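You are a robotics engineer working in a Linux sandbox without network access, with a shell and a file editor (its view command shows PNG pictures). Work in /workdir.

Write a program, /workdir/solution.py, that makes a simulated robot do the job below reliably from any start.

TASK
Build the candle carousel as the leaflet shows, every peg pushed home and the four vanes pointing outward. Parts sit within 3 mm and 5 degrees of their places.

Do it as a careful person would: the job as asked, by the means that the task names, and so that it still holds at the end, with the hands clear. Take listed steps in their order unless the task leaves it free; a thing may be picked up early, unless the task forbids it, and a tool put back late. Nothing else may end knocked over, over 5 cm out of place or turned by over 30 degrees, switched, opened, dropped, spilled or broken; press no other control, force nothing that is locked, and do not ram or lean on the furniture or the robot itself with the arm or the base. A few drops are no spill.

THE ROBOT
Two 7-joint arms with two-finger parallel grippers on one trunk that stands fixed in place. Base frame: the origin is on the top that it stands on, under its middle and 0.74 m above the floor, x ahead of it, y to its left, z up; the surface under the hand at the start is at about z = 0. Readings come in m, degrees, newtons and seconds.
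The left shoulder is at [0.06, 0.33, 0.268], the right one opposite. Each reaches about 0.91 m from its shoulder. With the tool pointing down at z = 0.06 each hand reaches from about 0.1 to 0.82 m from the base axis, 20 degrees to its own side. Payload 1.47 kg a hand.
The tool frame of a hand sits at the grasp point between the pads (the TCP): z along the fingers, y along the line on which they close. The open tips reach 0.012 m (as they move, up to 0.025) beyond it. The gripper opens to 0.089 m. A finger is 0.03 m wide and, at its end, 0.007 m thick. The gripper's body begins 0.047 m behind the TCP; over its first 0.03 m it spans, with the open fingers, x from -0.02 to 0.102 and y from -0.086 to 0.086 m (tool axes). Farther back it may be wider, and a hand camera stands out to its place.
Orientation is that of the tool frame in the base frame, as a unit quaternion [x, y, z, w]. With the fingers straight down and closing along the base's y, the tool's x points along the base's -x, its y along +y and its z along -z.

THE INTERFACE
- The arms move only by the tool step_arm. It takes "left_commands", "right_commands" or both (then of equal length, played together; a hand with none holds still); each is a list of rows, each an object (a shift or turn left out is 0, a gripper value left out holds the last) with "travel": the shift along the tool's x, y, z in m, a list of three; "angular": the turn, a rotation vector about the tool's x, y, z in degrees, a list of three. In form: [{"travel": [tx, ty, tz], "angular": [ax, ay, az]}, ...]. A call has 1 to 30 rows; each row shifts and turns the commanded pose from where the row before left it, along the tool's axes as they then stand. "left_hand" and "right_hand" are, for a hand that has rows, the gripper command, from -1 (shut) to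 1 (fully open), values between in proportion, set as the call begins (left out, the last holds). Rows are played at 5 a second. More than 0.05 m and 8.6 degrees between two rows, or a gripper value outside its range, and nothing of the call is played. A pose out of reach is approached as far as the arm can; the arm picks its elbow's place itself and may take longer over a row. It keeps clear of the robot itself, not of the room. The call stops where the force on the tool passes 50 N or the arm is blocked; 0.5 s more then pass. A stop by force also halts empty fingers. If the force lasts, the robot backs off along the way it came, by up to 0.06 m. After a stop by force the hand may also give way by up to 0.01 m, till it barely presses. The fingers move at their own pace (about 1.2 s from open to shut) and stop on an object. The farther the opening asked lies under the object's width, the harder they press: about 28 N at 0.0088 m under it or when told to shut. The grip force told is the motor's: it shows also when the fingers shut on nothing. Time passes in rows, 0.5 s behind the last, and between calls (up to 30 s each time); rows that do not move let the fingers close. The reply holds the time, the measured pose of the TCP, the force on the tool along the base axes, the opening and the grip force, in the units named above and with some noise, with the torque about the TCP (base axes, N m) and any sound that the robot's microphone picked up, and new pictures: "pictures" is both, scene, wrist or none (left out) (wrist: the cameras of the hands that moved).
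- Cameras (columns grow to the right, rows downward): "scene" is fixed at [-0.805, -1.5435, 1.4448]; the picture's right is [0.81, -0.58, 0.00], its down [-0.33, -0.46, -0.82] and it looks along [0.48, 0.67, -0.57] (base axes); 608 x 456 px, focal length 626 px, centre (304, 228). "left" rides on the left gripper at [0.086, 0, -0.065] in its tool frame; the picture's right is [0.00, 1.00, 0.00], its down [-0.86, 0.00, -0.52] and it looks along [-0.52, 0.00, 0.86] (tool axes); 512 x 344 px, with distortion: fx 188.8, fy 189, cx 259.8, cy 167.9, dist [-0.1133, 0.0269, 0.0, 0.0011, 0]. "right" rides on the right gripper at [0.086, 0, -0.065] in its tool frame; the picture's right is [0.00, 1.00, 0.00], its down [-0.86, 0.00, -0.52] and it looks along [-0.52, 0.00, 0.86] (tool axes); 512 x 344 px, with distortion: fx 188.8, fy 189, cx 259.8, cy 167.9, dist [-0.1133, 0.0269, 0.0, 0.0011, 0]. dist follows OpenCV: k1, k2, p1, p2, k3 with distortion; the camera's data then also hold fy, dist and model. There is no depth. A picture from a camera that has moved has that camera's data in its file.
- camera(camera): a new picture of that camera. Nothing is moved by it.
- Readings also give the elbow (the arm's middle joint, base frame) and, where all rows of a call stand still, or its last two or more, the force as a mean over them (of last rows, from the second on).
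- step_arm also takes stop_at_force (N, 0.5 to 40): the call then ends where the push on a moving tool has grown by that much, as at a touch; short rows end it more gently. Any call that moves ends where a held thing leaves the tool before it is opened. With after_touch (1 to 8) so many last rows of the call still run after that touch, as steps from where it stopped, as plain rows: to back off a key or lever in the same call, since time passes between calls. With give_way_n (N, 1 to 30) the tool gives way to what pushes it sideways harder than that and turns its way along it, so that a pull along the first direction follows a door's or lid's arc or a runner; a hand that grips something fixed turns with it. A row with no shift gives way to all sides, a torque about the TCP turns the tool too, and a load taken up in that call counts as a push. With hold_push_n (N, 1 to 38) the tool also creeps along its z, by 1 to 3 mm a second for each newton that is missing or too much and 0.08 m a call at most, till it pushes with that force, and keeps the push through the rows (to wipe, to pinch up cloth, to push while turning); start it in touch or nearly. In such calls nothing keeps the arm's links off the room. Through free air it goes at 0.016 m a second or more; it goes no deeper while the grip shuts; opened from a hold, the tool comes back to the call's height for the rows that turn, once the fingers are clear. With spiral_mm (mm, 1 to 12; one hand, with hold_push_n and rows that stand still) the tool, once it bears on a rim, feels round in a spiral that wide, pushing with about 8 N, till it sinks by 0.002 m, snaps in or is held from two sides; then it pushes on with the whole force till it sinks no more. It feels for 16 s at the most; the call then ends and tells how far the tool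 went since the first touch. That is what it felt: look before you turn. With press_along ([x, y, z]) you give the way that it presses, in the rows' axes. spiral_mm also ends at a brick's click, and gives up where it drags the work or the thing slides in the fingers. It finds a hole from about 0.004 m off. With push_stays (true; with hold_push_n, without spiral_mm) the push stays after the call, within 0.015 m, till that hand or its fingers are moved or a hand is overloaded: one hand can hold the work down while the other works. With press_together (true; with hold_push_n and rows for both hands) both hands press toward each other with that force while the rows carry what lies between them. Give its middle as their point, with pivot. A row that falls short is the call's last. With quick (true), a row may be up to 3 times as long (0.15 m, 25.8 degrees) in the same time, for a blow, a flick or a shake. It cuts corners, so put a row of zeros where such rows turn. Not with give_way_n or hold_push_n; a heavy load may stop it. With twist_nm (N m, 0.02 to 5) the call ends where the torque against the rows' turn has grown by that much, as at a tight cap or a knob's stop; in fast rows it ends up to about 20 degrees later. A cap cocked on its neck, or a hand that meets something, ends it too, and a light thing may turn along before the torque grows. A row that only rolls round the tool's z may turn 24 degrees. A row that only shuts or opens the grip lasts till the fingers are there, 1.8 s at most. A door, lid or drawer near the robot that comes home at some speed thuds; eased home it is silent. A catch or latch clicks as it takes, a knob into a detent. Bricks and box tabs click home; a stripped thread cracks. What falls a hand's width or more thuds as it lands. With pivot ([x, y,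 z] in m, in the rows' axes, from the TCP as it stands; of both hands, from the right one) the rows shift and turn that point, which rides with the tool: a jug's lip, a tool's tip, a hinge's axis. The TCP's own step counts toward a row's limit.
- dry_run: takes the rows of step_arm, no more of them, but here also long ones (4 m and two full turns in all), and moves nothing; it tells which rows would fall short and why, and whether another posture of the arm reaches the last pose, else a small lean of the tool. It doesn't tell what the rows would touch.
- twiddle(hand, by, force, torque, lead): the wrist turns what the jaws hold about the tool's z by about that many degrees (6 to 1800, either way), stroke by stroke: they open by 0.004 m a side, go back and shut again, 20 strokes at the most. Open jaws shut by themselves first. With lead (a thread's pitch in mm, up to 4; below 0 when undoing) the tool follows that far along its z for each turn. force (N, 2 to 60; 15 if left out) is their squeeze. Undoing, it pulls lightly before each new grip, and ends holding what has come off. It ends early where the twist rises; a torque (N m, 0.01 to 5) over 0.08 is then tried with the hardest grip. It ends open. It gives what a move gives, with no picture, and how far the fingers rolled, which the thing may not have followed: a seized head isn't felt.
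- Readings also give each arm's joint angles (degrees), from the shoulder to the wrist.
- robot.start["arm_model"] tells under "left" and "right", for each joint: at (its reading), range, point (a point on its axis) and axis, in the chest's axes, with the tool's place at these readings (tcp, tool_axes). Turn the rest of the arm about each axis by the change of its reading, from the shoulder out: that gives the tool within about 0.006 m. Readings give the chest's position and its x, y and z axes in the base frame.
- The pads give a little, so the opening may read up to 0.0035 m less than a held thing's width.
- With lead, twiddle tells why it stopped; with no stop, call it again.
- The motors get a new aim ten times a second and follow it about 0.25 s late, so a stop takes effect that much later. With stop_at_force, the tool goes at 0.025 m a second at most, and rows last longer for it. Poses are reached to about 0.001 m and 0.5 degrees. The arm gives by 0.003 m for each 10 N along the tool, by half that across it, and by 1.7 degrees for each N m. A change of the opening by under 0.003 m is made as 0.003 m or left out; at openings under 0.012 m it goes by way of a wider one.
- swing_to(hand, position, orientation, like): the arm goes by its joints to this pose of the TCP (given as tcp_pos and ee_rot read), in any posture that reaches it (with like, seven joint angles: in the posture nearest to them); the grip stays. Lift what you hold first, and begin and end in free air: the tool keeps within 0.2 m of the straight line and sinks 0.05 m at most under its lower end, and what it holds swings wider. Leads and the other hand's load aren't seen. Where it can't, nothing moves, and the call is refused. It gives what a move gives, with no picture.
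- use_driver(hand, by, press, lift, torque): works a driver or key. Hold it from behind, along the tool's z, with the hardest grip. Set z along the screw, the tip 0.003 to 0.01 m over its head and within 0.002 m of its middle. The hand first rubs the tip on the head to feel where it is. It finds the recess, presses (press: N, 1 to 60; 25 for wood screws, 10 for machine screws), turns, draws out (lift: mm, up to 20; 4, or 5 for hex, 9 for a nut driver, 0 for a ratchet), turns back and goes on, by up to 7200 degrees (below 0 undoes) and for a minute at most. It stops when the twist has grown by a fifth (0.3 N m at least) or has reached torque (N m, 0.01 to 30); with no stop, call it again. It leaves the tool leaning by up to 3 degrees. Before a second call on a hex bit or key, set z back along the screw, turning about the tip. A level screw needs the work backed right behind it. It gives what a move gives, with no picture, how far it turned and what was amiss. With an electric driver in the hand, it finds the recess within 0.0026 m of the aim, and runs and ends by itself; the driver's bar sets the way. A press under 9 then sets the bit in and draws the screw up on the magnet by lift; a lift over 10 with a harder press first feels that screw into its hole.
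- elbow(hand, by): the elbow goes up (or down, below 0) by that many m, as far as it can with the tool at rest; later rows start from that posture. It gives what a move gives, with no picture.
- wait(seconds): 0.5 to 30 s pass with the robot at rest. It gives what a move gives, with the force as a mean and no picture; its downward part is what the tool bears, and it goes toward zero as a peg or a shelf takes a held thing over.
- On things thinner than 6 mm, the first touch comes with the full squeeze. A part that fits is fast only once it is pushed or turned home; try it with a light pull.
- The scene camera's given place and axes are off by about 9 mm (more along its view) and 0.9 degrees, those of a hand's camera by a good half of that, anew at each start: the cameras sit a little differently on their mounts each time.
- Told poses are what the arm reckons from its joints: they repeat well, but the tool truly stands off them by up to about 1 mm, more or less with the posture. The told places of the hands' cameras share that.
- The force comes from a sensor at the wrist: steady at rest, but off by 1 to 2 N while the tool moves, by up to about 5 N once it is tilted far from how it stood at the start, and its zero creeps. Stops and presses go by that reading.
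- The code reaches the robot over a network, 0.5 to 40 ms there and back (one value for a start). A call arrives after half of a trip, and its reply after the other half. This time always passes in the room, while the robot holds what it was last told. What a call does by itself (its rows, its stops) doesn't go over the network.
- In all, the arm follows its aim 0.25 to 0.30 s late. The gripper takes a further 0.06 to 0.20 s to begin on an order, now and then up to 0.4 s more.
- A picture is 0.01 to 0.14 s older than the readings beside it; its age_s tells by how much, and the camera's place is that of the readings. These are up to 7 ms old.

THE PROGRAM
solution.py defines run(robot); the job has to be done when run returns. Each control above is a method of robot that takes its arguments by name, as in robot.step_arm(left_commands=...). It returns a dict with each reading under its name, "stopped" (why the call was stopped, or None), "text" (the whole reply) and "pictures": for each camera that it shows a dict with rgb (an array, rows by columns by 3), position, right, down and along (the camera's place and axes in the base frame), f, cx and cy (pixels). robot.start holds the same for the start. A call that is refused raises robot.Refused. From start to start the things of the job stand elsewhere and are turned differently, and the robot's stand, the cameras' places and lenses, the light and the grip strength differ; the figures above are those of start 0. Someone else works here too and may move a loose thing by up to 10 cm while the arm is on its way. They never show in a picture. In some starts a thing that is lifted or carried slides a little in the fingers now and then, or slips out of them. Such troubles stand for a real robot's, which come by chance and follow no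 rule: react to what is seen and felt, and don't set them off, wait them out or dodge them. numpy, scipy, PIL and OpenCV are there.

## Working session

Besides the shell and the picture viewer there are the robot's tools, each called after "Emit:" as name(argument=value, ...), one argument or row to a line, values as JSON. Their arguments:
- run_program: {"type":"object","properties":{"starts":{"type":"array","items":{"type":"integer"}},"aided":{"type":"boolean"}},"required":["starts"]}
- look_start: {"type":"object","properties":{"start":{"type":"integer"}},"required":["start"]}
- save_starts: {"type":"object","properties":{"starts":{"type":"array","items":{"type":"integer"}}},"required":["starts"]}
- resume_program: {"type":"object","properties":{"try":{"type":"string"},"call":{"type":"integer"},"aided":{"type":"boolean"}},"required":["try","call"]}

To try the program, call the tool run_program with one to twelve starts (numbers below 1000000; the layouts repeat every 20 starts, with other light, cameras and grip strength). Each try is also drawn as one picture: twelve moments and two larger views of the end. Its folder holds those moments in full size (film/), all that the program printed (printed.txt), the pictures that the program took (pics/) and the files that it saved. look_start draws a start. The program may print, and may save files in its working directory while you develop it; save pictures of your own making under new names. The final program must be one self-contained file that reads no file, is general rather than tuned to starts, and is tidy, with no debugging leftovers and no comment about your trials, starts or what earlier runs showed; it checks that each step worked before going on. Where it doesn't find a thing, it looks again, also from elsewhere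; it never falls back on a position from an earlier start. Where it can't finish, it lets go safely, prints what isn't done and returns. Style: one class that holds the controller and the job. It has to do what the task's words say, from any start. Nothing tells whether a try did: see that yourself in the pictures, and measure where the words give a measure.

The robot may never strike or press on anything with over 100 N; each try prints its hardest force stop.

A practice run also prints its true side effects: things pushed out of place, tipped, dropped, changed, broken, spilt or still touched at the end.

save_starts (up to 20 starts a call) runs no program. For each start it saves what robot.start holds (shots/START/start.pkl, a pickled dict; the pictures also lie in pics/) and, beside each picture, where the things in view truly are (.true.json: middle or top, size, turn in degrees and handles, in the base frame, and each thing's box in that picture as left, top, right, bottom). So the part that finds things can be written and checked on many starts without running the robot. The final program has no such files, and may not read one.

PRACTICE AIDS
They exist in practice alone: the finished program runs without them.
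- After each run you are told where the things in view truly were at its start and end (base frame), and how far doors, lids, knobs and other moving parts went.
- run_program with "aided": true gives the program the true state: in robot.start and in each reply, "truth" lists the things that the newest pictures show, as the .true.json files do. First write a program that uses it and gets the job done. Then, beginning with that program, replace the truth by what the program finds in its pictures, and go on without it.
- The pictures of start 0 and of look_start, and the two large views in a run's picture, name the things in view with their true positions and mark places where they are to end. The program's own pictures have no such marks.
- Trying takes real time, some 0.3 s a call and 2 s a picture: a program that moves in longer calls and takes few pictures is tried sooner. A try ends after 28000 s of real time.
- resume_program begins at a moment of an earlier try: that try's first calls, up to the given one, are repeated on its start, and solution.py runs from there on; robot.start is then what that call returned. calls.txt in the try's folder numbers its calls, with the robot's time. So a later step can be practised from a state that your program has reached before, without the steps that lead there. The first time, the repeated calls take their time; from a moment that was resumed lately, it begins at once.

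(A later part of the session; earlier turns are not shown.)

```bash
cd /workdir && cat src/a_head.py src/b_model.py src/c_parts.py
```

```text
"""Builds the candle carousel with the two hand cameras and the wrist force sensors.

Every part is a small model of convex solids.  A model is found in the pictures by colour and
then fitted to their edges; the same fit calibrates the cameras and measures how a part sits
in the fingers.  Lengths are in millimetres, angles in degrees, poses are 4 x 4 matrices.
"""
import contextlib
import functools
import heapq
import itertools
from types import SimpleNamespace as Record

import cv2
import numpy as np
from scipy import ndimage
from scipy.spatial import ConvexHull
from scipy.spatial.transform import Rotation


# ------------------------------------------------------------------ poses

X, Y, Z = np.eye(3)


def shift(x=0.0, y=0.0, z=0.0):
    pose = np.eye(4)
    pose[:3, 3] = x, y, z
    return pose


def turn(axis, degrees):
    """Rotation about 'x', 'y', 'z' or about a unit vector."""
    if isinstance(axis, str):
        axis = np.eye(3)["xyz".index(axis)]
    pose = np.eye(4)
    pose[:3, :3] = cv2.Rodrigues(np.radians(degrees) * np.asarray(axis, float))[0]
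    return pose


def turns(axis, *angles):
    return [turn(axis, angle) for angle in angles]


def from_twist(twist):
    """Pose from a shift and a rotation vector."""
    pose = turn(twist[3:], 1.0)
    pose[:3, 3] = twist[:3]
    return pose


def to_twist(pose):
    return np.r_[pose[:3, 3], Rotation.from_matrix(pose[:3, :3]).as_rotvec(degrees=True)]


def inverse(pose):
    result = np.eye(4)
    result[:3, :3] = pose[:3, :3].T
    result[:3, 3] = -pose[:3, :3].T @ pose[:3, 3]
    return result


def rigid(pose):
    """The nearest pose whose axes are square to each other."""
    left, _, right = np.linalg.svd(pose[:3, :3])
    result = shift(*pose[:3, 3])
    result[:3, :3] = left @ right
    return result


def apart(a, b):
    """Distance and angle between two poses."""
    return np.linalg.norm(to_twist(inverse(a) @ b).reshape(2, 3), axis=1)


def carry(pose, points):
    return np.asarray(points, float) @ pose[:3, :3].T + pose[:3, 3]


def unit(vectors):
    return vectors / np.maximum(np.linalg.norm(vectors, axis=-1, keepdims=True), 1e-9)


def heading(vector):
    return np.degrees(np.arctan2(vector[1], vector[0]))


def wrap(angle, period=360.0):
    return (angle + period / 2) % period - period / 2


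def footprint(pose):
    """A pose's place and heading on the table."""
    return shift(*pose[:2, 3]) @ turn("z", heading(pose[:3, 0]))


def lean(pose):
    """Angle between a pose's z axis and the vertical."""
    return np.degrees(np.arccos(np.clip(pose[2, 2], -1, 1)))


# ------------------------------------------------------------------ models

UNKNOWN, TABLE, FELT, WOOD, BROWN, GREEN, RED, BRASS, WAX, HOLE, STEEL, HAND = range(12)
SPACING = 1.5


def turned(profile, stuff, at=(0, 0)):
    """Cones about an upright axis through the (radius, height) pairs of a profile."""
    return [Record(cone=(*at, z0, z1, r0, r1), stuff=stuff)
            for (r0, z0), (r1, z1) in zip(profile, profile[1:]) if z1 > z0]


def disc(radius, low, high, stuff, at=(0, 0)):
    return turned([(radius, low), (radius, high)], stuff, at)


def block(xs, ys, zs, stuff):
    return [Record(corners=np.array(list(itertools.product(xs, ys, zs)), float), stuff=stuff)]


def round_hole(radius, z, at=(0, 0)):
    return disc(radius, z - 0.03, z + 0.03, HOLE, at)


def square_hole(half, z, at):
    return block((at[0] - half, at[0] + half), (at[1] - half, at[1] + half), (z - 0.03, z + 0.03), HOLE)


def faces_and_edges(corners):
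    hull = ConvexHull(corners)
    edges = {tuple(sorted(np.delete(face, k)))
             for i, face in enumerate(hull.simplices) for k, j in enumerate(hull.neighbors[i])
             if hull.equations[i, :3] @ hull.equations[j, :3] < 0.9999}
    return np.unique(hull.equations.round(6), axis=0), sorted(edges)


def model(*groups):
    """Joins solids into a model with samples along all lines that can show as edges."""
    solids = [solid for group in groups for solid in group]
    cones = [solid for solid in solids if hasattr(solid, "cone")]
    flats = [solid for solid in solids if hasattr(solid, "corners")]
    points, tangents, flanks, planes, balls, rims = [], [], [], [], [], set()

    def stations(length):
        count = max(1, round(length / SPACING))
        return (np.arange(count) + 0.5) / count

    for solid in cones:
        x, y, z0, z1, r0, r1 = solid.cone
        balls.append([x, y, (z0 + z1) / 2, np.hypot(max(r0, r1), (z1 - z0) / 2)])
        thin = int(z1 - z0 < 0.1)
        for radius, z in ((r0, z0), (r1, z1))[thin:]:
            if radius > 1 and (x, y, radius, z) not in rims:
                rims.add((x, y, radius, z))
                angle = 2 * np.pi * stations(2 * np.pi * radius)
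                cos, sin = np.cos(angle), np.sin(angle)
                points.append(np.c_[x + radius * cos, y + radius * sin, z + 0 * cos])
                tangents.append(np.c_[-sin, cos, 0 * cos])
        if not thin:
            flanks += [(x, y, z0 + s * (z1 - z0), r0 + s * (r1 - r0), (r1 - r0) / (z1 - z0))
                       for s in stations(z1 - z0)]
    for solid in flats:
        faces, edges = faces_and_edges(solid.corners)
        planes.append(faces)
        middle = solid.corners.mean(0)
        balls.append([*middle, np.linalg.norm(solid.corners - middle, axis=1).max()])
        for a, b in (solid.corners[list(edge)] for edge in edges):
            if np.linalg.norm(b - a) > 1:
                along = stations(np.linalg.norm(b - a))[:, None]
                points.append(a + along * (b - a))
                tangents.append(unit(b - a) + 0 * along)
    points = np.vstack(points)
    middle = (points.min(0) + points.max(0)) / 2
    return Record(cones=[solid.cone for solid in cones], planes=planes, balls=np.array(balls),
                  stuff=[solid.stuff for solid in cones + flats], points=points,
                  tangents=np.vstack(tangents), flanks=np.array(flanks).reshape(-1, 5), middle=middle,
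                  half=points.max(0) - middle, radius=np.linalg.norm(points - middle, axis=1).max() + 2)


def hit_cone(cone, eye, rays):
    """Depths at which rays enter a cone, and the normals there."""
    x, y, z0, z1, r0, r1 = cone
    slope = (r1 - r0) / (z1 - z0)
    ex, ey, radius = eye[0] - x, eye[1] - y, r0 + slope * (eye[2] - z0)
    a = rays[:, 0] ** 2 + rays[:, 1] ** 2 - (slope * rays[:, 2]) ** 2
    b = ex * rays[:, 0] + ey * rays[:, 1] - slope * radius * rays[:, 2]
    with np.errstate(all="ignore"):
        side = (-b - np.sqrt(b * b - a * (ex * ex + ey * ey - radius * radius))) / a
        height = eye[2] + side * rays[:, 2]
        side = np.where((height >= z0) & (height <= z1) & (side > 0), side, np.inf)
        down = rays[:, 2] < 0
        cap = (np.where(down, z1, z0) - eye[2]) / rays[:, 2]
        on_cap = np.hypot(ex + cap * rays[:, 0], ey + cap * rays[:, 1]) <= np.where(down, r1, r0)
        cap = np.where(on_cap & (cap > 0), cap, np.inf)
    depth = np.minimum(side, cap)
    reach = np.where(np.isfinite(depth), depth, 0)[:, None]
    normal = unit(np.c_[unit([ex, ey] + reach * rays[:, :2]), np.full(len(rays), -slope)])
    normal[cap < side] = np.outer(np.where(down, 1, -1), [0, 0, 1])[cap < side]
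    return depth, normal


def hit_planes(planes, eye, rays):
    """Depths at which rays enter a convex solid with flat faces, and the normals there."""
    rate = rays @ planes[:, :3].T
    rate[np.abs(rate) < 1e-12] = 1e-12
    depth = -(planes[:, :3] @ eye + planes[:, 3]) / rate
    entry = np.where(rate < 0, depth, -np.inf)
    near, far = entry.max(1), np.where(rate > 0, depth, np.inf).min(1)
    return np.where((near <= far) & (near > 0), near, np.inf), planes[entry.argmax(1), :3]


def cast(placed, rays):
    """What rays from a camera meet first; placed holds (model, pose in the camera's frame)."""
    hit = Record(depth=np.full(len(rays), np.inf), owner=np.full(len(rays), -1),
                 stuff=np.full(len(rays), UNKNOWN), normal=np.zeros((len(rays), 3)))

    def through(ball, radius, directions):
        return np.flatnonzero(directions @ ball > np.sqrt(ball @ ball - radius ** 2)
                              if ball @ ball > radius ** 2 else np.ones(len(directions), bool))

    for owner, (shape, pose) in enumerate(placed):
        close = through(carry(pose, shape.middle), shape.radius, rays)
        if not len(close):
            continue
        eye, local = inverse(pose)[:3, 3], rays[close] @ pose[:3, :3]
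        for k, solid in enumerate(shape.cones + shape.planes):
            some = through(shape.balls[k, :3] - eye, shape.balls[k, 3], local)
            if len(some):
                depth, normal = (hit_cone if k < len(shape.cones) else hit_planes)(solid, eye, local[some])
                first = depth < hit.depth[close[some]]
                index = close[some[first]]
                hit.depth[index], hit.owner[index], hit.stuff[index] = depth[first], owner, shape.stuff[k]
                hit.normal[index] = normal[first] @ pose[:3, :3].T
    return hit


def outline(shape, eye):
    """Edge samples of a model with the outlines that its cones show to an eye."""
    x, y, z, radius, slope = shape.flanks.T
    away = np.hypot(eye[0] - x, eye[1] - y)
    cos = (radius + slope * (eye[2] - z)) / np.maximum(away, 1e-6)
    seen = np.abs(cos) < 1
    points, tangents = [shape.points], [shape.tangents]
    for side in (-1, 1):
        angle = np.arctan2(eye[1] - y, eye[0] - x) + side * np.arccos(np.clip(cos, -1, 1))
        points.append(np.c_[x + radius * np.cos(angle), y + radius * np.sin(angle), z][seen])
        tangents.append(unit(np.c_[slope * np.cos(angle), slope * np.sin(angle), 1 + 0 * z])[seen])
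    return np.vstack(points), np.vstack(tangents)


def clearance(shape, pose, points, limit=30.0):
    """Distances, up to a limit, from points to a model; below zero inside it.  Holes count as filled."""
    local = carry(inverse(pose), points)
    result = np.full(len(local), limit)
    close = np.flatnonzero((np.abs(local - shape.middle) < shape.half + limit).all(1))
    if len(close):
        local = local[close]
        gaps = [result[close]] + [(local @ faces[:, :3].T + faces[:, 3]).max(1) for faces in shape.planes]
        if shape.cones:
            x, y, z0, z1, r0, r1 = np.array(shape.cones).T[..., None]
            z = local[:, 2]
            aside = np.hypot(local[:, 0] - x, local[:, 1] - y) - r0 - (r1 - r0) * np.clip((z - z0) / (z1 - z0), 0, 1)
            beyond = np.maximum(z0 - z, z - z1)
            gaps.append(np.where((aside > 0) & (beyond > 0), np.hypot(aside, beyond), np.maximum(aside, beyond)).min(0))
        result[close] = np.min(gaps, axis=0)
    return result


def skin(shape, eyes, count):
    """Points of a model's surface as seen from several eyes, with their normals and stuffs."""
    random, found = np.random.default_rng(0), []
    for eye in eyes:
        aims = random.uniform(shape.points.min(0), shape.points.max(0), (4 * count, 3))
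        rays = unit(aims - eye)
        hit = cast([(shape, shift(*-eye))], rays)
        met = hit.owner == 0
        found.append(np.c_[eye + hit.depth[met, None] * rays[met], hit.normal[met], hit.stuff[met]])
    found = random.permutation(np.vstack(found))[:count]
    return found[:, :3], found[:, 3:6], found[:, 6].astype(int)
# ------------------------------------------------------------------ the kit

SOCKETS = [(-50, 0), (50, 0)]
CUPS = [(x, y) for x in (-43.8, 43.8) for y in (-52.1, 52.1)]
VANE_RACK = [(-75 + 60 * k, -185.1) for k in range(4)]
CANDLE_RACK = [(-60, 140 + 45 * k) for k in range(4)]
PILLAR_RACK = [(25, 215), (25, 270)]
SPINDLE_RACK = (30, 140)
FELT_LEVEL = 12.0

BOARD = model(
    block((-150, 150), (-330, 330), (0, 11.95), WOOD), block((-142.5, 142.5), (-322.5, 322.5), (11.9, 12), FELT),
    block((-95.2, 125.3), (-209.2, -171.2), (12, 27.5), WOOD), *[square_hole(3.5, 27.5, at) for at in VANE_RACK],
    block((-75.1, -45.1), (120.2, 295.3), (12, 24), WOOD), *[round_hole(7.3, 24, at) for at in CANDLE_RACK],
    block((10, 40), (195.3, 290.3), (12, 27), WOOD), *[round_hole(4.3, 27, at) for at in PILLAR_RACK],
    disc(20, 12, 27.2, WOOD, SPINDLE_RACK), round_hole(2.8, 27.2, SPINDLE_RACK))
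BASE = model(
    turned([(86, 2.5), (86, 10), (82, 16.1)], BROWN), disc(9, 16.1, 28, BRASS), round_hole(2.7, 28),
    *[disc(12, 16.1, 31, GREEN, at) + round_hole(4.1, 31, at) for at in SOCKETS],
    *[turned([(14.2, 16.1), (14.2, 19.7), (10.1, 19.7), (10.1, 30.6)], BRASS, at) + round_hole(7.1, 30.6, at)
      for at in CUPS])
SPINDLE = model(
    turned([(1.2, 0), (2, 1.5), (2, 16)], STEEL), disc(28.8, 16, 21, WOOD),
    turned([(3.9, 21), (3.9, 154.8), (2.3, 154.8), (2.3, 178.5), (1.2, 180)], BRASS),
    *[turned([(8.1, 26), (0.6, 60.3)], GREEN, carry(turn("z", angle), (19, 0, 0))[:2]) for angle in (30, 150, 270)])
PILLAR_HALF = [(2.8, 0), (3.9, 1.5), (3.9, 14), (8, 14), (8, 25.3), (5.6, 29.5), (7.7, 33), (5.8, 37), (7.5, 55)]
PILLAR = model(turned(PILLAR_HALF + [(7.9, 69)] + [(r, 138 - z) for r, z in PILLAR_HALF[::-1]], WOOD))
YOKE = model(block((-64, 64), (-12, 12), (0, 16), GREEN),
             *[round_hole(4.2, z, (x, 0)) for x in (-50, 0, 50) for z in (0, 16)])
CANDLE = model(turned([(6.0, 0), (7.08, 1.1), (7.08, 66.8), (1.0, 75)], WAX))
HUB = model(disc(28.7, 0, 20, RED), round_hole(2.4, 0), round_hole(2.4, 20),
            *[square_hole(3.5, 20, at) for at in ((18, 0), (0, 18), (-18, 0), (0, -18))])
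BLADE_HALF = [(29, 7.85), (79.5, 22.4), (85.0, 20.7), (89.4, 9.6), (91.4, 0)]
BLADE_FRAME = shift(z=5.7) @ turn("x", 27)
BLADE = carry(BLADE_FRAME, [(x, side * y, z) for x, y in BLADE_HALF for side in (-1, 1) for z in (-0.7, 0.7)])
VANE = model(block((-5.9, 29), (-5.9, 5.9), (0, 11.3), WOOD), block((-3.4, 3.4), (-3.4, 3.4), (-14, 0), WOOD),
             [Record(corners=np.unique(BLADE, axis=0), stuff=WOOD)])


# ------------------------------------------------------------------ the robot and its surroundings

DOWN = np.diag([-1.0, 1.0, -1.0, 1.0])
MOUNT = shift(86, 0, -65) @ turn("y", -31.13) @ turn("z", 90)
MOUNT_SPREAD = (5, 5, 12, 0.7, 0.7, 0.7)
ARM_SPREAD = (0.5, 0.5, 0.5, 0.1, 0.1, 0.1)
WIDE_OPEN = 89.0

# Boxes round a finger (from its tip) and round the rest of the hand, each with the pitch of its test points.
FINGER_BOXES = [((-15.5, 15.5), (0, 8), (-18, 0), 3), ((-15.5, 15.5), (0, 14), (-48, -18), 5),
                ((-19, 19), (3, 25), (-62, -36), 8), ((-19, 19), (15, 42), (-80, -46), 8)]
BODY_BOXES = [((-25, 25), (-52, 52), (-64, -47), 9), ((-38, 38), (-54, 54), (-150, -64), 13),
              ((70, 104), (-15, 15), (-90, -47), 9), ((35, 95), (-15, 15), (-125, -75), 15),
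              ((-55, -35), (-18, 18), (-120, -85), 15), ((-48, 48), (-48, 48), (-290, -150), 24)]
FINGER = model(*[block(*box[:3], HAND) for box in FINGER_BOXES])
BODY = model(*[block(*box[:3], HAND) for box in BODY_BOXES])
PALM = model(block((-38, 38), (-60, 60), (-120, -47), HAND))


def leaning(xs, ys, low, top, slope):
    """A block whose top is shifted along x."""
    return [Record(stuff=UNKNOWN, corners=np.array(
        [(x + slope * (z - low), y, z) for x, y, z in itertools.product(xs, ys, (low, top))], float))]


# The table, the mast and the arms' feet; and, in the board's frame, the room left for what stands behind it.
STAND = model(block((-150, 900), (-700, 700), (-40, 0), UNKNOWN), disc(55, 0, 75, UNKNOWN),
              block((-120, 75), (-32, 32), (70, 118), UNKNOWN), leaning((-25, 25), (-25, 25), 110, 800, -0.24),
              disc(66, 0, 300, UNKNOWN, (60, 330)), disc(66, 0, 300, UNKNOWN, (60, -330)))
BEYOND = model(leaning((155, 400), (-450, 80), 0, 275, 0.36), leaning((180, 400), (80, 400), 0, 110, 0.36))


def finger_reach(opening):
    """How far the fingertips stand beyond the TCP."""
    return 25.0 - 13.0 * (max(opening, 0) / WIDE_OPEN) ** 2.3


def finger_poses(opening):
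    tip = shift(0, opening / 2, finger_reach(opening))
    return [tip, turn("z", 180) @ tip]


def hand_solids(opening, body=PALM):
    return [(FINGER, pose) for pose in finger_poses(opening)] + [(body, np.eye(4))]


def shell(boxes):
    """Grids of points on the faces of boxes."""
    points = []
    for *sides, pitch in boxes:
        grid = np.array(list(itertools.product(
            *[np.linspace(a, b, int(np.ceil((b - a) / pitch)) + 1) for a, b in sides])))
        points.append(grid[(grid[..., None] == np.array(sides)).any((1, 2))])
    return np.vstack(points)


TIP_POINTS, LINK_POINTS = shell(FINGER_BOXES[:2]), shell(FINGER_BOXES[2:])
# The wrist joint stands out from the hand's axis, to whichever side the arm chooses.
WRIST_POINTS = [carry(turn("z", angle), (radius, 0, z)) for angle in range(0, 360, 15)
                for radius, z in ((72, -200), (100, -207), (122, -247), (100, -287))]
BODY_POINTS = np.vstack([shell(BODY_BOXES), WRIST_POINTS])


@functools.lru_cache
def hand_points(opening):
    """Test points on the fingertips, and on the rest of the hand."""
    poses = finger_poses(opening)
    return (np.vstack([carry(pose, TIP_POINTS) for pose in poses]),
            np.vstack([carry(pose, LINK_POINTS) for pose in poses] + [BODY_POINTS]))


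@functools.lru_cache
def hand_corners(opening):
    points = np.vstack(hand_points(opening))
    return points[ConvexHull(points).vertices]


# ------------------------------------------------------------------ kinds of part

def about(height, poses):
    """Turns about a point on the z axis."""
    return [shift(z=height) @ pose @ shift(z=-height) for pose in poses]


def resting(shape, attitude):
    """A model in an attitude with its middle over the origin and its foot on z = 0."""
    x, y, _ = carry(attitude, shape.middle)
    return shift(-x, -y, -carry(attitude, shape.points)[:, 2].min()) @ attitude


def grips(site, closing, width, cost=0.0, depths=(4,), final=(1, -1), handovers=1, skews=(0,)):
    """Grasps of a site from all sides.  The site lies a depth up the pads, at their middle or near a corner.

    A grasp from above with the hand one of the final ways round can set the part into its seat;
    the other grasps are some handovers away from that.  Fingers that come askew right the part as they close.
    """
    closing, found = np.asarray(closing, float), []
    first = unit(np.cross(closing, np.cross(X if abs(closing[2]) > 0.99 else -Z, closing)))
    places = [(depth, 0) for depth in depths] + [(depths[-1], -10), (depths[-1], 10)]
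    for angle, flip, (rank, (depth, aside)), skew in itertools.product(
            range(0, 360, 15), (1, -1), enumerate(places), skews):
        frame, back = shift(*site), shift(-aside, 0, depth - finger_reach(width))
        along = carry(turn(closing, angle), first)
        frame[:3, :3] = np.c_[np.cross(flip * closing, along), flip * closing, along]
        found.append(Record(pose=frame @ turn("x", skew) @ back, hold=frame @ back, skew=skew, width=width,
                            site=np.array(site), cost=cost + 1.5 * min(rank, 2) + 0.7 * abs(skew),
                            handovers=0 if flip in final and along[2] < -0.2 else handovers))
    return found


def make_kind(name, shape, stuff, attitudes, twins=(), count=1, grasps=(), seats=(), racks=(), folds=1,
              reversible=False, entry=14, hover=12, aside=0, play=(0.3, 0.3, 0.3, 1, 1, 1), cell=3, yaw_step=15,
              levels=(0, 6, 12, 20, 28), spread=(8, 8, 5, 10, 10, 15), centre=None):
    """What is known of a kind of part.

    attitudes: how it can lie; twins: turns that leave it looking much the same; folds, reversible: its symmetry;
    entry: how far over its seat it begins to engage; hover, aside: where the camera sees it and its seat;
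    play: how it can move when seated; centre: of its mass; the rest steers the search for it.
    """
    rests = [resting(shape, attitude) for attitude in attitudes]
    ceiling = min(max(carry(rest, shape.points)[:, 2].max() for rest in rests) + levels[-1] + 2 * cell, 150)
    symmetries = [spin @ flip for spin in turns("z", *np.arange(folds) * 360 / folds)
                  for flip in about(shape.middle[2], turns("x", 0, 180))[:1 + reversible]]
    return Record(name=name, model=shape, stuff=stuff, rests=rests, twins=list(twins),
                  count=count, grasps=grasps, seats=seats, racks=racks, folds=folds, reversible=reversible,
                  symmetries=np.array(symmetries), entry=entry, hover=hover, aside=aside, play=play, cell=cell,
                  yaw_step=yaw_step, levels=levels, spread=spread, ceiling=ceiling, centre=centre or shape.middle,
                  near=np.array(spread) * (0.5, 0.5, 0.16, 0.2, 0.2, 0.33))


ROUND = 24
# In place of a number of handovers: the grasp only serves to move a part out of a tight corner.
ROUGH = 6
KINDS = {kind.name: kind for kind in (
    make_kind("board", BOARD, FELT, turns("y", 0), cell=6, yaw_step=3, levels=(0,),
              spread=(20, 20, 0.01, 0.01, 0.01, 5)),
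    make_kind("base", BASE, BROWN, turns("y", 0), turns("z", -8, 8), cell=4, yaw_step=5, levels=(14.5,),
              spread=(20, 20, 1, 0.5, 0.5, 10)),
    make_kind("spindle", SPINDLE, GREEN, turns("y", 0, 99.6), turns("z", 30, 60, 90), folds=ROUND, entry=12,
              grasps=grips((0, 0, 143), Y, 7.8, depths=(9, 4)) + grips((0, 0, 95), Y, 7.8, 3, depths=(9, 4)),
              seats=[shift(z=16)], racks=[shift(*SPINDLE_RACK, FELT_LEVEL) @ turn("z", -90)],
              play=(0.4, 0.4, 0.3, 4, 4, 20)),
    make_kind("pillar", PILLAR, WOOD, turns("y", 0, 78, 90), count=2, folds=ROUND, reversible=True, yaw_step=10,
              grasps=grips((0, 0, 108), Y, 16, depths=(15, 4)) + grips((0, 0, 69), Y, 16, 4),
              seats=[shift(*at, 17) for at in SOCKETS], racks=[shift(*at, FELT_LEVEL + 1) for at in PILLAR_RACK]),
    make_kind("yoke", YOKE, GREEN, turns("y", 0, 12, 90) + turns("x", 90), about(8, turns("x", 45, 90)), folds=2,
              reversible=True, yaw_step=10, entry=55, aside=30, seats=[shift(z=141)],
              grasps=grips((0, 0, 8), Y, 24) + grips((44, 0, 8), Y, 24, final=()) + grips((44, 0, 8), Z, 16, final=())),
    make_kind("candle", CANDLE, WAX, turns("y", 0, 75, 90, 105), about(37.5, turns("x", 180)),
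              count=4, folds=ROUND, entry=15,
              grasps=grips((0, 0, 56), Y, 14, depths=(8, 4)) + grips((0, 0, 14), Y, 14, final=()),
              seats=[shift(*at, 16) for at in CUPS], racks=[shift(*at, FELT_LEVEL) for at in CANDLE_RACK]),
    make_kind("hub", HUB, RED, turns("y", 0, 90), about(10, turns("z", 15, 30, 45, 60, 75) + turns("x", 180)),
              folds=4, entry=25, hover=38, seats=[shift(z=171) @ turn("z", 45)], play=(4, 4, 0.5, 1, 1, 10),
              grasps=[grasp for spin in turns("z", 0, 22.5, 45, 67.5)
                      for grasp in grips((0, 0, 10), spin[:3, 1], 57, depths=(5,))
                      + grips(17 * spin[:3, 0] + 10 * Z, Z, 20, depths=(8,), final=())]),
    make_kind("vane", VANE, WOOD,
              [pitch @ roll for pitch in turns("y", -12, 0, 12) for roll in turns("x", *range(0, 360, 30))],
              about(5.7, [end @ roll for end in (np.eye(4), shift(x=85.6) @ turn("z", 180))
                          for roll in turns("x", *range(0, 360, 30))][1:]),
              centre=(28, 0, 5), count=4, entry=14, spread=(8, 8, 5, 20, 20, 15), play=(0.4, 0.4, 0.6, 3, 3, 3),
              seats=[spin @ shift(18, 0, 20) for spin in turns("z", 0, 90, 180, 270)],
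              racks=[shift(*at, 28.7) @ turn("z", -90) @ turn("y", 4) for at in VANE_RACK],
              grasps=grips((10, 0, 5.6), Y, 12, depths=(3.5, 1), final=(1,), handovers=2, skews=(0, -14, 14))
              + grips((20, 0, 5.6), Z, 11.2, depths=(3, 0), final=(), handovers=2)
              + [grasp for roll in turns("x", *range(0, 180, 15))
                 for grasp in grips((20, 0, 5.6), roll[:3, 1], 15, depths=(3, 1), final=(), handovers=ROUGH)]
              + grips(carry(BLADE_FRAME, (70.5, -11, 0)), BLADE_FRAME[:3, 2], 1.6, final=())
              + grips(carry(BLADE_FRAME, (70.5, 11, 0)), BLADE_FRAME[:3, 2], 1.6, final=())
              + grips((0, 0, -8), X, 6.6, 2, final=()) + grips((0, 0, -8), Y, 6.6, 2, final=())))}
ORDER = ("spindle", "pillar", "yoke", "candle", "hub", "vane")
```

```bash
cd /workdir && cat src/d_see.py
```

```text
# ------------------------------------------------------------------ pictures

# Tint, warmth and lightness from log RGB, and their mean and spread for each stuff.
SHADE = np.array([[1.0, -1.5, 0.5], [0.045, 1.045, -0.955], [1 / 3, 1 / 3, 1 / 3]])
COLOURS = {TABLE: ((0.00, -0.01, -0.33), (0.02, 0.03, 0.22)), FELT: ((-0.10, -0.17, -1.0), (0.025, 0.035, 0.22)),
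           WOOD: ((0.03, 0.18, -0.68), (0.03, 0.06, 0.3)), BROWN: ((0.27, 0.10, -1.2), (0.05, 0.1, 0.25)),
           GREEN: ((-0.58, 0.17, -1.3), (0.15, 0.08, 0.35)), RED: ((0.78, -0.10, -1.1), (0.18, 0.07, 0.35)),
           BRASS: ((-0.03, 0.60, -1.3), (0.12, 0.22, 0.45)), WAX: ((-0.015, 0.05, -0.48), (0.02, 0.025, 0.25)),
           HAND: ((0.0, -0.2, -1.9), (0.07, 0.1, 0.3))}


def likeness(shades, widen=1.0):
    """For each shade, how likely it is to belong to each stuff."""
    odds = np.zeros((HAND + 1, len(shades)), np.float32)
    for stuff, (mean, spread) in COLOURS.items():
        distance = (shades - np.float32(mean)) ** 2 @ np.float32(spread) ** -2 / widen ** 2
        odds[stuff] = (1 + distance / 12) ** -8 / np.prod(spread) / widen ** 3
    odds /= odds.sum(0) + 3.0
    odds[[UNKNOWN, HOLE, STEEL, HAND]] = 1
    return odds


def shades_of(colours):
    return np.float32(np.log(colours + 0.06) @ SHADE.T)


def make_view(rgb, lens, tool, camera, opening):
    """A picture in linear light, with the likeness of every pixel.

    The colour cast is taken from the felt and the table.
    Paint may be whitened by glare, and what lies in the shadow between the fingers may be lighter than it looks.
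    """
    image = np.float32(rgb) / 255
    colours = cv2.GaussianBlur(image, (0, 0), 0.7).reshape(-1, 3)
    some, tinge = shades_of(colours[::37]), np.zeros(3, np.float32)
    for widen in (3, 3, 2, 2, 1.5, 1.5, 1, 1):
        odds = likeness(some - tinge, widen)
        tinge = sum(odds[k] @ (some - np.float32(COLOURS[k][0])) for k in (FELT, TABLE)) \
            / (odds[[FELT, TABLE]].sum() + 20)
    odds = likeness(shades_of(colours) - tinge)
    balanced = (colours + 0.06) / np.exp(np.linalg.solve(SHADE, tinge * (1, 1, 0))) - 0.06
    bright = np.flatnonzero(balanced.min(1) > 0.2)
    for share in (0.55, 0.8, 0.93):
        bare = likeness(shades_of(balanced[bright] - share * balanced[bright].min(1, keepdims=True)), 1.3)
        for paint in (RED, GREEN):
            odds[paint, bright] = np.maximum(odds[paint, bright], bare[paint])
    if opening < 65:
        rays = pixel_rays(lens, image.shape[:2]).reshape(-1, 3) @ camera.mount[:3, :3].T
        _, y, z = (camera.mount[:3, 3] - rays * camera.mount[0, 3] / np.minimum(rays[:, :1], -1e-3)).T
        shadow = np.flatnonzero((np.abs(y) < opening / 2 + 3) & (z < finger_reach(opening) + 6))
        for gain in (1.7, 3, 5):
            odds[:, shadow] = np.maximum(odds[:, shadow], likeness(shades_of(gain * colours[shadow]) - tinge))
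    return Record(image=image ** 2.2, looks=np.uint8(255 * odds).reshape(-1, *image.shape[:2]), lens=lens, tool=tool,
                  slack=np.eye(4), camera=camera, opening=opening)


def colour_at(view, stuff, pixels):
    height, width = view.image.shape[:2]
    column, row = (np.clip(pixels[..., k] + 0.5, 0, size - 1).astype(int) for k, size in enumerate((width, height)))
    return view.looks[stuff, row, column] / np.float32(255)


def project(view, points):
    """Pixels of points in the camera's frame; far outside the picture for those out of view."""
    fx, fy, cx, cy, k1, k2, p1, p2, k3 = view.lens
    depth = np.maximum(points[..., 2], 1e-3)
    a, b = np.clip(points[..., 0] / depth, -4, 4), np.clip(points[..., 1] / depth, -4, 4)
    r = a * a + b * b
    gain = 1 + r * (k1 + r * (k2 + r * k3))
    pixels = np.stack([fx * (a * gain + 2 * p1 * a * b + p2 * (r + 2 * a * a)) + cx,
                       fy * (b * gain + p1 * (r + 2 * b * b) + 2 * p2 * a * b) + cy], -1)
    pixels[points[..., 2] < 5] = -1e4
    return pixels


@functools.lru_cache
def pixel_rays(lens, size):
    fx, fy, cx, cy, *bend = lens
    grid = np.float32(np.mgrid[:size[0], :size[1]][::-1].reshape(2, -1).T)
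    flat = cv2.undistortPoints(grid[:, None], np.array([[fx, 0, cx], [0, fy, cy], [0, 0, 1]]), np.array(bend))[:, 0]
    return unit(np.c_[flat, np.ones(len(flat))]).reshape(*size, 3)


def within(view, pixels, border=2):
    height, width = view.image.shape[:2]
    return ((pixels > border) & (pixels < [width - 1 - border, height - 1 - border])).all(-1)


def sample(image, pixels, how=cv2.INTER_LINEAR):
    """Values of an image at an array of pixels."""
    flat = pixels.reshape(-1, 2).astype(np.float32)
    padded = np.resize(flat, (len(flat) // 1024 + 1, 1024, 2))
    values = cv2.remap(image, padded, None, how, borderMode=cv2.BORDER_REPLICATE)
    return values.reshape(-1, *image.shape[2:])[:len(flat)].reshape(*pixels.shape[:-1], *image.shape[2:])


def camera_pose(view):
    return view.tool @ view.slack @ view.camera.mount


def in_camera(view, thing):
    """Pose of a thing in a view's camera frame; a held thing's pose is kept in the tool's frame."""
    return inverse(view.camera.mount if thing.held else camera_pose(view)) @ thing.pose


def staged(view, things):
    return [(thing.model, in_camera(view, thing)) for thing in things] + \
           [(shape, inverse(view.camera.mount) @ pose) for shape, pose in hand_solids(view.opening)]


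def visible_edges(view, things, owner, most=900):
    """Edge samples of things[owner] that a view shows, with the stuff on their two sides."""
    placed = staged(view, things)
    shape, pose = placed[owner]
    local, tangents = outline(shape, inverse(pose)[:3, 3])
    points, tangents = carry(pose, local), tangents @ pose[:3, :3].T
    pixels = project(view, points)
    pitch = np.linalg.norm(project(view, points + SPACING * tangents) - pixels, axis=1)
    keep = np.flatnonzero(within(view, pixels, 4) & (pitch > 0.2))
    keep = keep[cast(placed, unit(points[keep])).depth > np.linalg.norm(points[keep], axis=1) - 0.5]
    points, tangents = points[keep], tangents[keep]
    reach = np.linalg.norm(points, axis=1)
    across = unit(np.cross(tangents, points)) * (points[:, 2:] ** 2 / reach[:, None] / view.lens[0])
    a, b, wide_a, wide_b = (cast(placed, unit(points + k * across)) for k in (-0.4, 0.4, -2.0, 2.0))
    step = np.abs(np.minimum(a.depth, 1e4) - np.minimum(b.depth, 1e4)) > 6
    crease = (a.normal * b.normal).sum(1) < 0.6
    good = ((a.owner == owner) | (b.owner == owner)) & ((a.stuff != b.stuff) | step | crease)
    for side in (wide_a, wide_b):
        good &= (side.stuff != HAND) | (side.depth > reach + 3)
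    good &= (a.stuff == wide_a.stuff) & (b.stuff == wide_b.stuff)
    weight = np.minimum(pitch[keep] / 2, 1) * np.where(a.stuff != b.stuff, 1, np.where(step, 0.4, 0.2))
    good = np.flatnonzero(good)
    stride = len(good) // most + 1
    good = good[::stride]
    return Record(points=local[keep[good]], tangents=tangents[good] @ pose[:3, :3],
                  across=across[good] @ pose[:3, :3], weight=np.minimum(weight[good] * stride, 1),
                  sides=np.c_[a.stuff, b.stuff][good], own=np.c_[a.owner, b.owner][good] == owner)


def edge_frames(view, pose, edges):
    """Pixels and picture normals of edge samples at a pose."""
    points = carry(pose, edges.points)
    pixels = project(view, points)
    along = unit(project(view, points + 0.1 * edges.tangents @ pose[:3, :3].T) - pixels)
    normals = np.c_[-along[:, 1], along[:, 0]]
    across = project(view, points + edges.across @ pose[:3, :3].T) - pixels
    return pixels, normals * np.sign((normals * across).sum(1))[:, None]


def find_edges(view, pixels, normals, edges, reach):
    """Offset along each normal to the best step between the expected colours, and its quality."""
    offsets = np.arange(-np.ceil(reach) - 2, np.ceil(reach) + 2.1, 0.5)
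    line = pixels[:, None] + offsets[:, None] * normals[:, None]
    along = np.c_[-normals[:, 1], normals[:, 0]][:, None]
    profile = sum(sample(view.image, line + k * along, cv2.INTER_CUBIC) for k in (-0.8, 0, 0.8)) / 3
    change = profile[:, 4:-2] - profile[:, 2:-4]
    grey = change.mean(2)
    strength = np.sqrt(grey ** 2 + 4 * ((change - grey[..., None]) ** 2).mean(2))
    before, here, after = strength[:, :-2], strength[:, 1:-1], strength[:, 2:]
    offsets = offsets[4:-4]
    contrast = here / (profile[:, 4:-4].mean(2).clip(0) + 0.018)
    quality = ((here >= before) & (here > after)) * contrast ** 2 / (contrast ** 2 + 0.12 ** 2)
    first, second = (colour_at(view, edges.sides[:, k, None], line) for k in (0, 1))
    doubt = np.where(edges.own, 0.85, 0.4)
    match = (1 - doubt[:, :1] * (1 - first[:, :-8])) * (1 - doubt[:, 1:] * (1 - second[:, 8:]))
    swapped = np.maximum(first[:, 8:] - first[:, :-8], 0) + np.maximum(second[:, :-8] - second[:, 8:], 0)
    quality *= np.sqrt(match) * np.maximum(1 - swapped, 0.05)
    rank = quality * contrast ** 0.3 * np.exp(-(offsets / reach) ** 2)
    best = np.arange(len(pixels)), rank.argmax(1)
    bend = np.minimum(before[best] - 2 * here[best] + after[best], -1e-9)
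    return offsets[best[1]] + 0.25 * np.clip((before[best] - after[best]) / bend, -1, 1), quality[best]


def make_thing(kind, pose, held=False):
    return Record(kind=kind, model=kind.model, pose=pose, held=held, home=False)


def place_on(parent, places):
    """Puts things at their places in a parent's frame."""
    for thing, place in places:
        thing.pose = parent.pose @ place


def free(thing, spread, pivot=None, prior=None, riders=(), axes=np.eye(4)):
    """Lets a fit move a thing, and its riders with it, by about spread along and about the outer axes."""
    prior = thing.pose if prior is None else prior
    pivot = carry(prior, thing.model.middle) if pivot is None else pivot
    return Record(holder=thing, key="pose", prior=prior, spread=spread, frame=inverse(prior) @ shift(*pivot) @ axes,
                  riders=riders)


def free_mount(camera):
    return Record(holder=camera, key="mount", prior=camera.told_mount, spread=MOUNT_SPREAD, frame=np.eye(4), riders=())


def free_view(view):
    return Record(holder=view, key="slack", prior=np.eye(4), spread=ARM_SPREAD, frame=np.eye(4), riders=())


def fit(views, things, slots, reaches=(4, 2.5, 1.5)):
    """Moves what the slots set free till the things' edges lie on those of the pictures.

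    Each free thing gets a score: the share of its visible edges that was found.
    """
    column = {id(mover): k for k, slot in enumerate(slots) for mover in (slot.holder, *slot.riders)}
    stiffness = np.concatenate([np.asarray(slot.spread, float) ** -2 for slot in slots])
    owners = [k for k, thing in enumerate(things) if id(thing) in column]
    for reach in reaches:
        pairs = [(view, things[k], visible_edges(view, things, k)) for view in views for k in owners]
        pairs = [pair for pair in pairs if len(pair[2].points) > 3]
        for _ in range(2):
            marks = []
            for view, thing, edges in pairs:
                pixels, normals = edge_frames(view, in_camera(view, thing), edges)
                offset, quality = find_edges(view, pixels, normals, edges, reach)
                marks.append((pixels + offset[:, None] * normals, normals, quality))
            for softness in (reach / 2, reach / 3):
                hessian = np.diag(stiffness)
                pull = -stiffness * np.concatenate([to_twist(
                    inverse(slot.prior @ slot.frame) @ getattr(slot.holder, slot.key) @ slot.frame) for slot in slots])
                tally = {id(things[k]): np.zeros(2) for k in owners}
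                for (view, thing, edges), (targets, normals, quality) in zip(pairs, marks):
                    slot = slots[column[id(thing)]]
                    points = carry(in_camera(view, thing), edges.points)
                    pixels = project(view, points + 0.01 * np.eye(4, 3, -1)[:, None])
                    error = ((targets - pixels[0]) * normals).sum(1)
                    slope = ((pixels[1:] - pixels[0]) * normals).sum(2).T / 0.01
                    frames = [(thing, in_camera(view, slot.holder) @ slot.frame, 1), (view.camera, np.eye(4), -1)]
                    frames += [] if thing.held else [(view, inverse(view.camera.mount), -1)]
                    frames = [frame for frame in frames if id(frame[0]) in column]
                    jacobian = np.hstack([sign * np.c_[slope @ frame[:3, :3], np.radians(
                        np.cross(points - frame[:3, 3], slope) @ frame[:3, :3])] for _, frame, sign in frames])
                    index = np.concatenate([6 * column[id(frame[0])] + np.arange(6) for frame in frames])
                    weight = edges.weight * quality / (1 + (error / softness) ** 2) ** 2
                    hessian[np.ix_(index, index)] += jacobian.T @ (jacobian * weight[:, None])
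                    pull[index] += jacobian.T @ (weight * error)
                    tally[id(thing)] += edges.weight @ (quality / (1 + (error / 0.9) ** 4)), edges.weight.sum()
                for slot, twist in zip(slots, np.linalg.solve(hessian, pull).reshape(-1, 6)):
                    frame = getattr(slot.holder, slot.key) @ slot.frame
                    for mover in (slot.holder, *slot.riders):
                        setattr(mover, slot.key,
                                rigid(frame @ from_twist(twist) @ inverse(frame) @ getattr(mover, slot.key)))
    for k in owners:
        found, things[k].shown = tally[id(things[k])]
        things[k].score = found / max(things[k].shown, 10)
```

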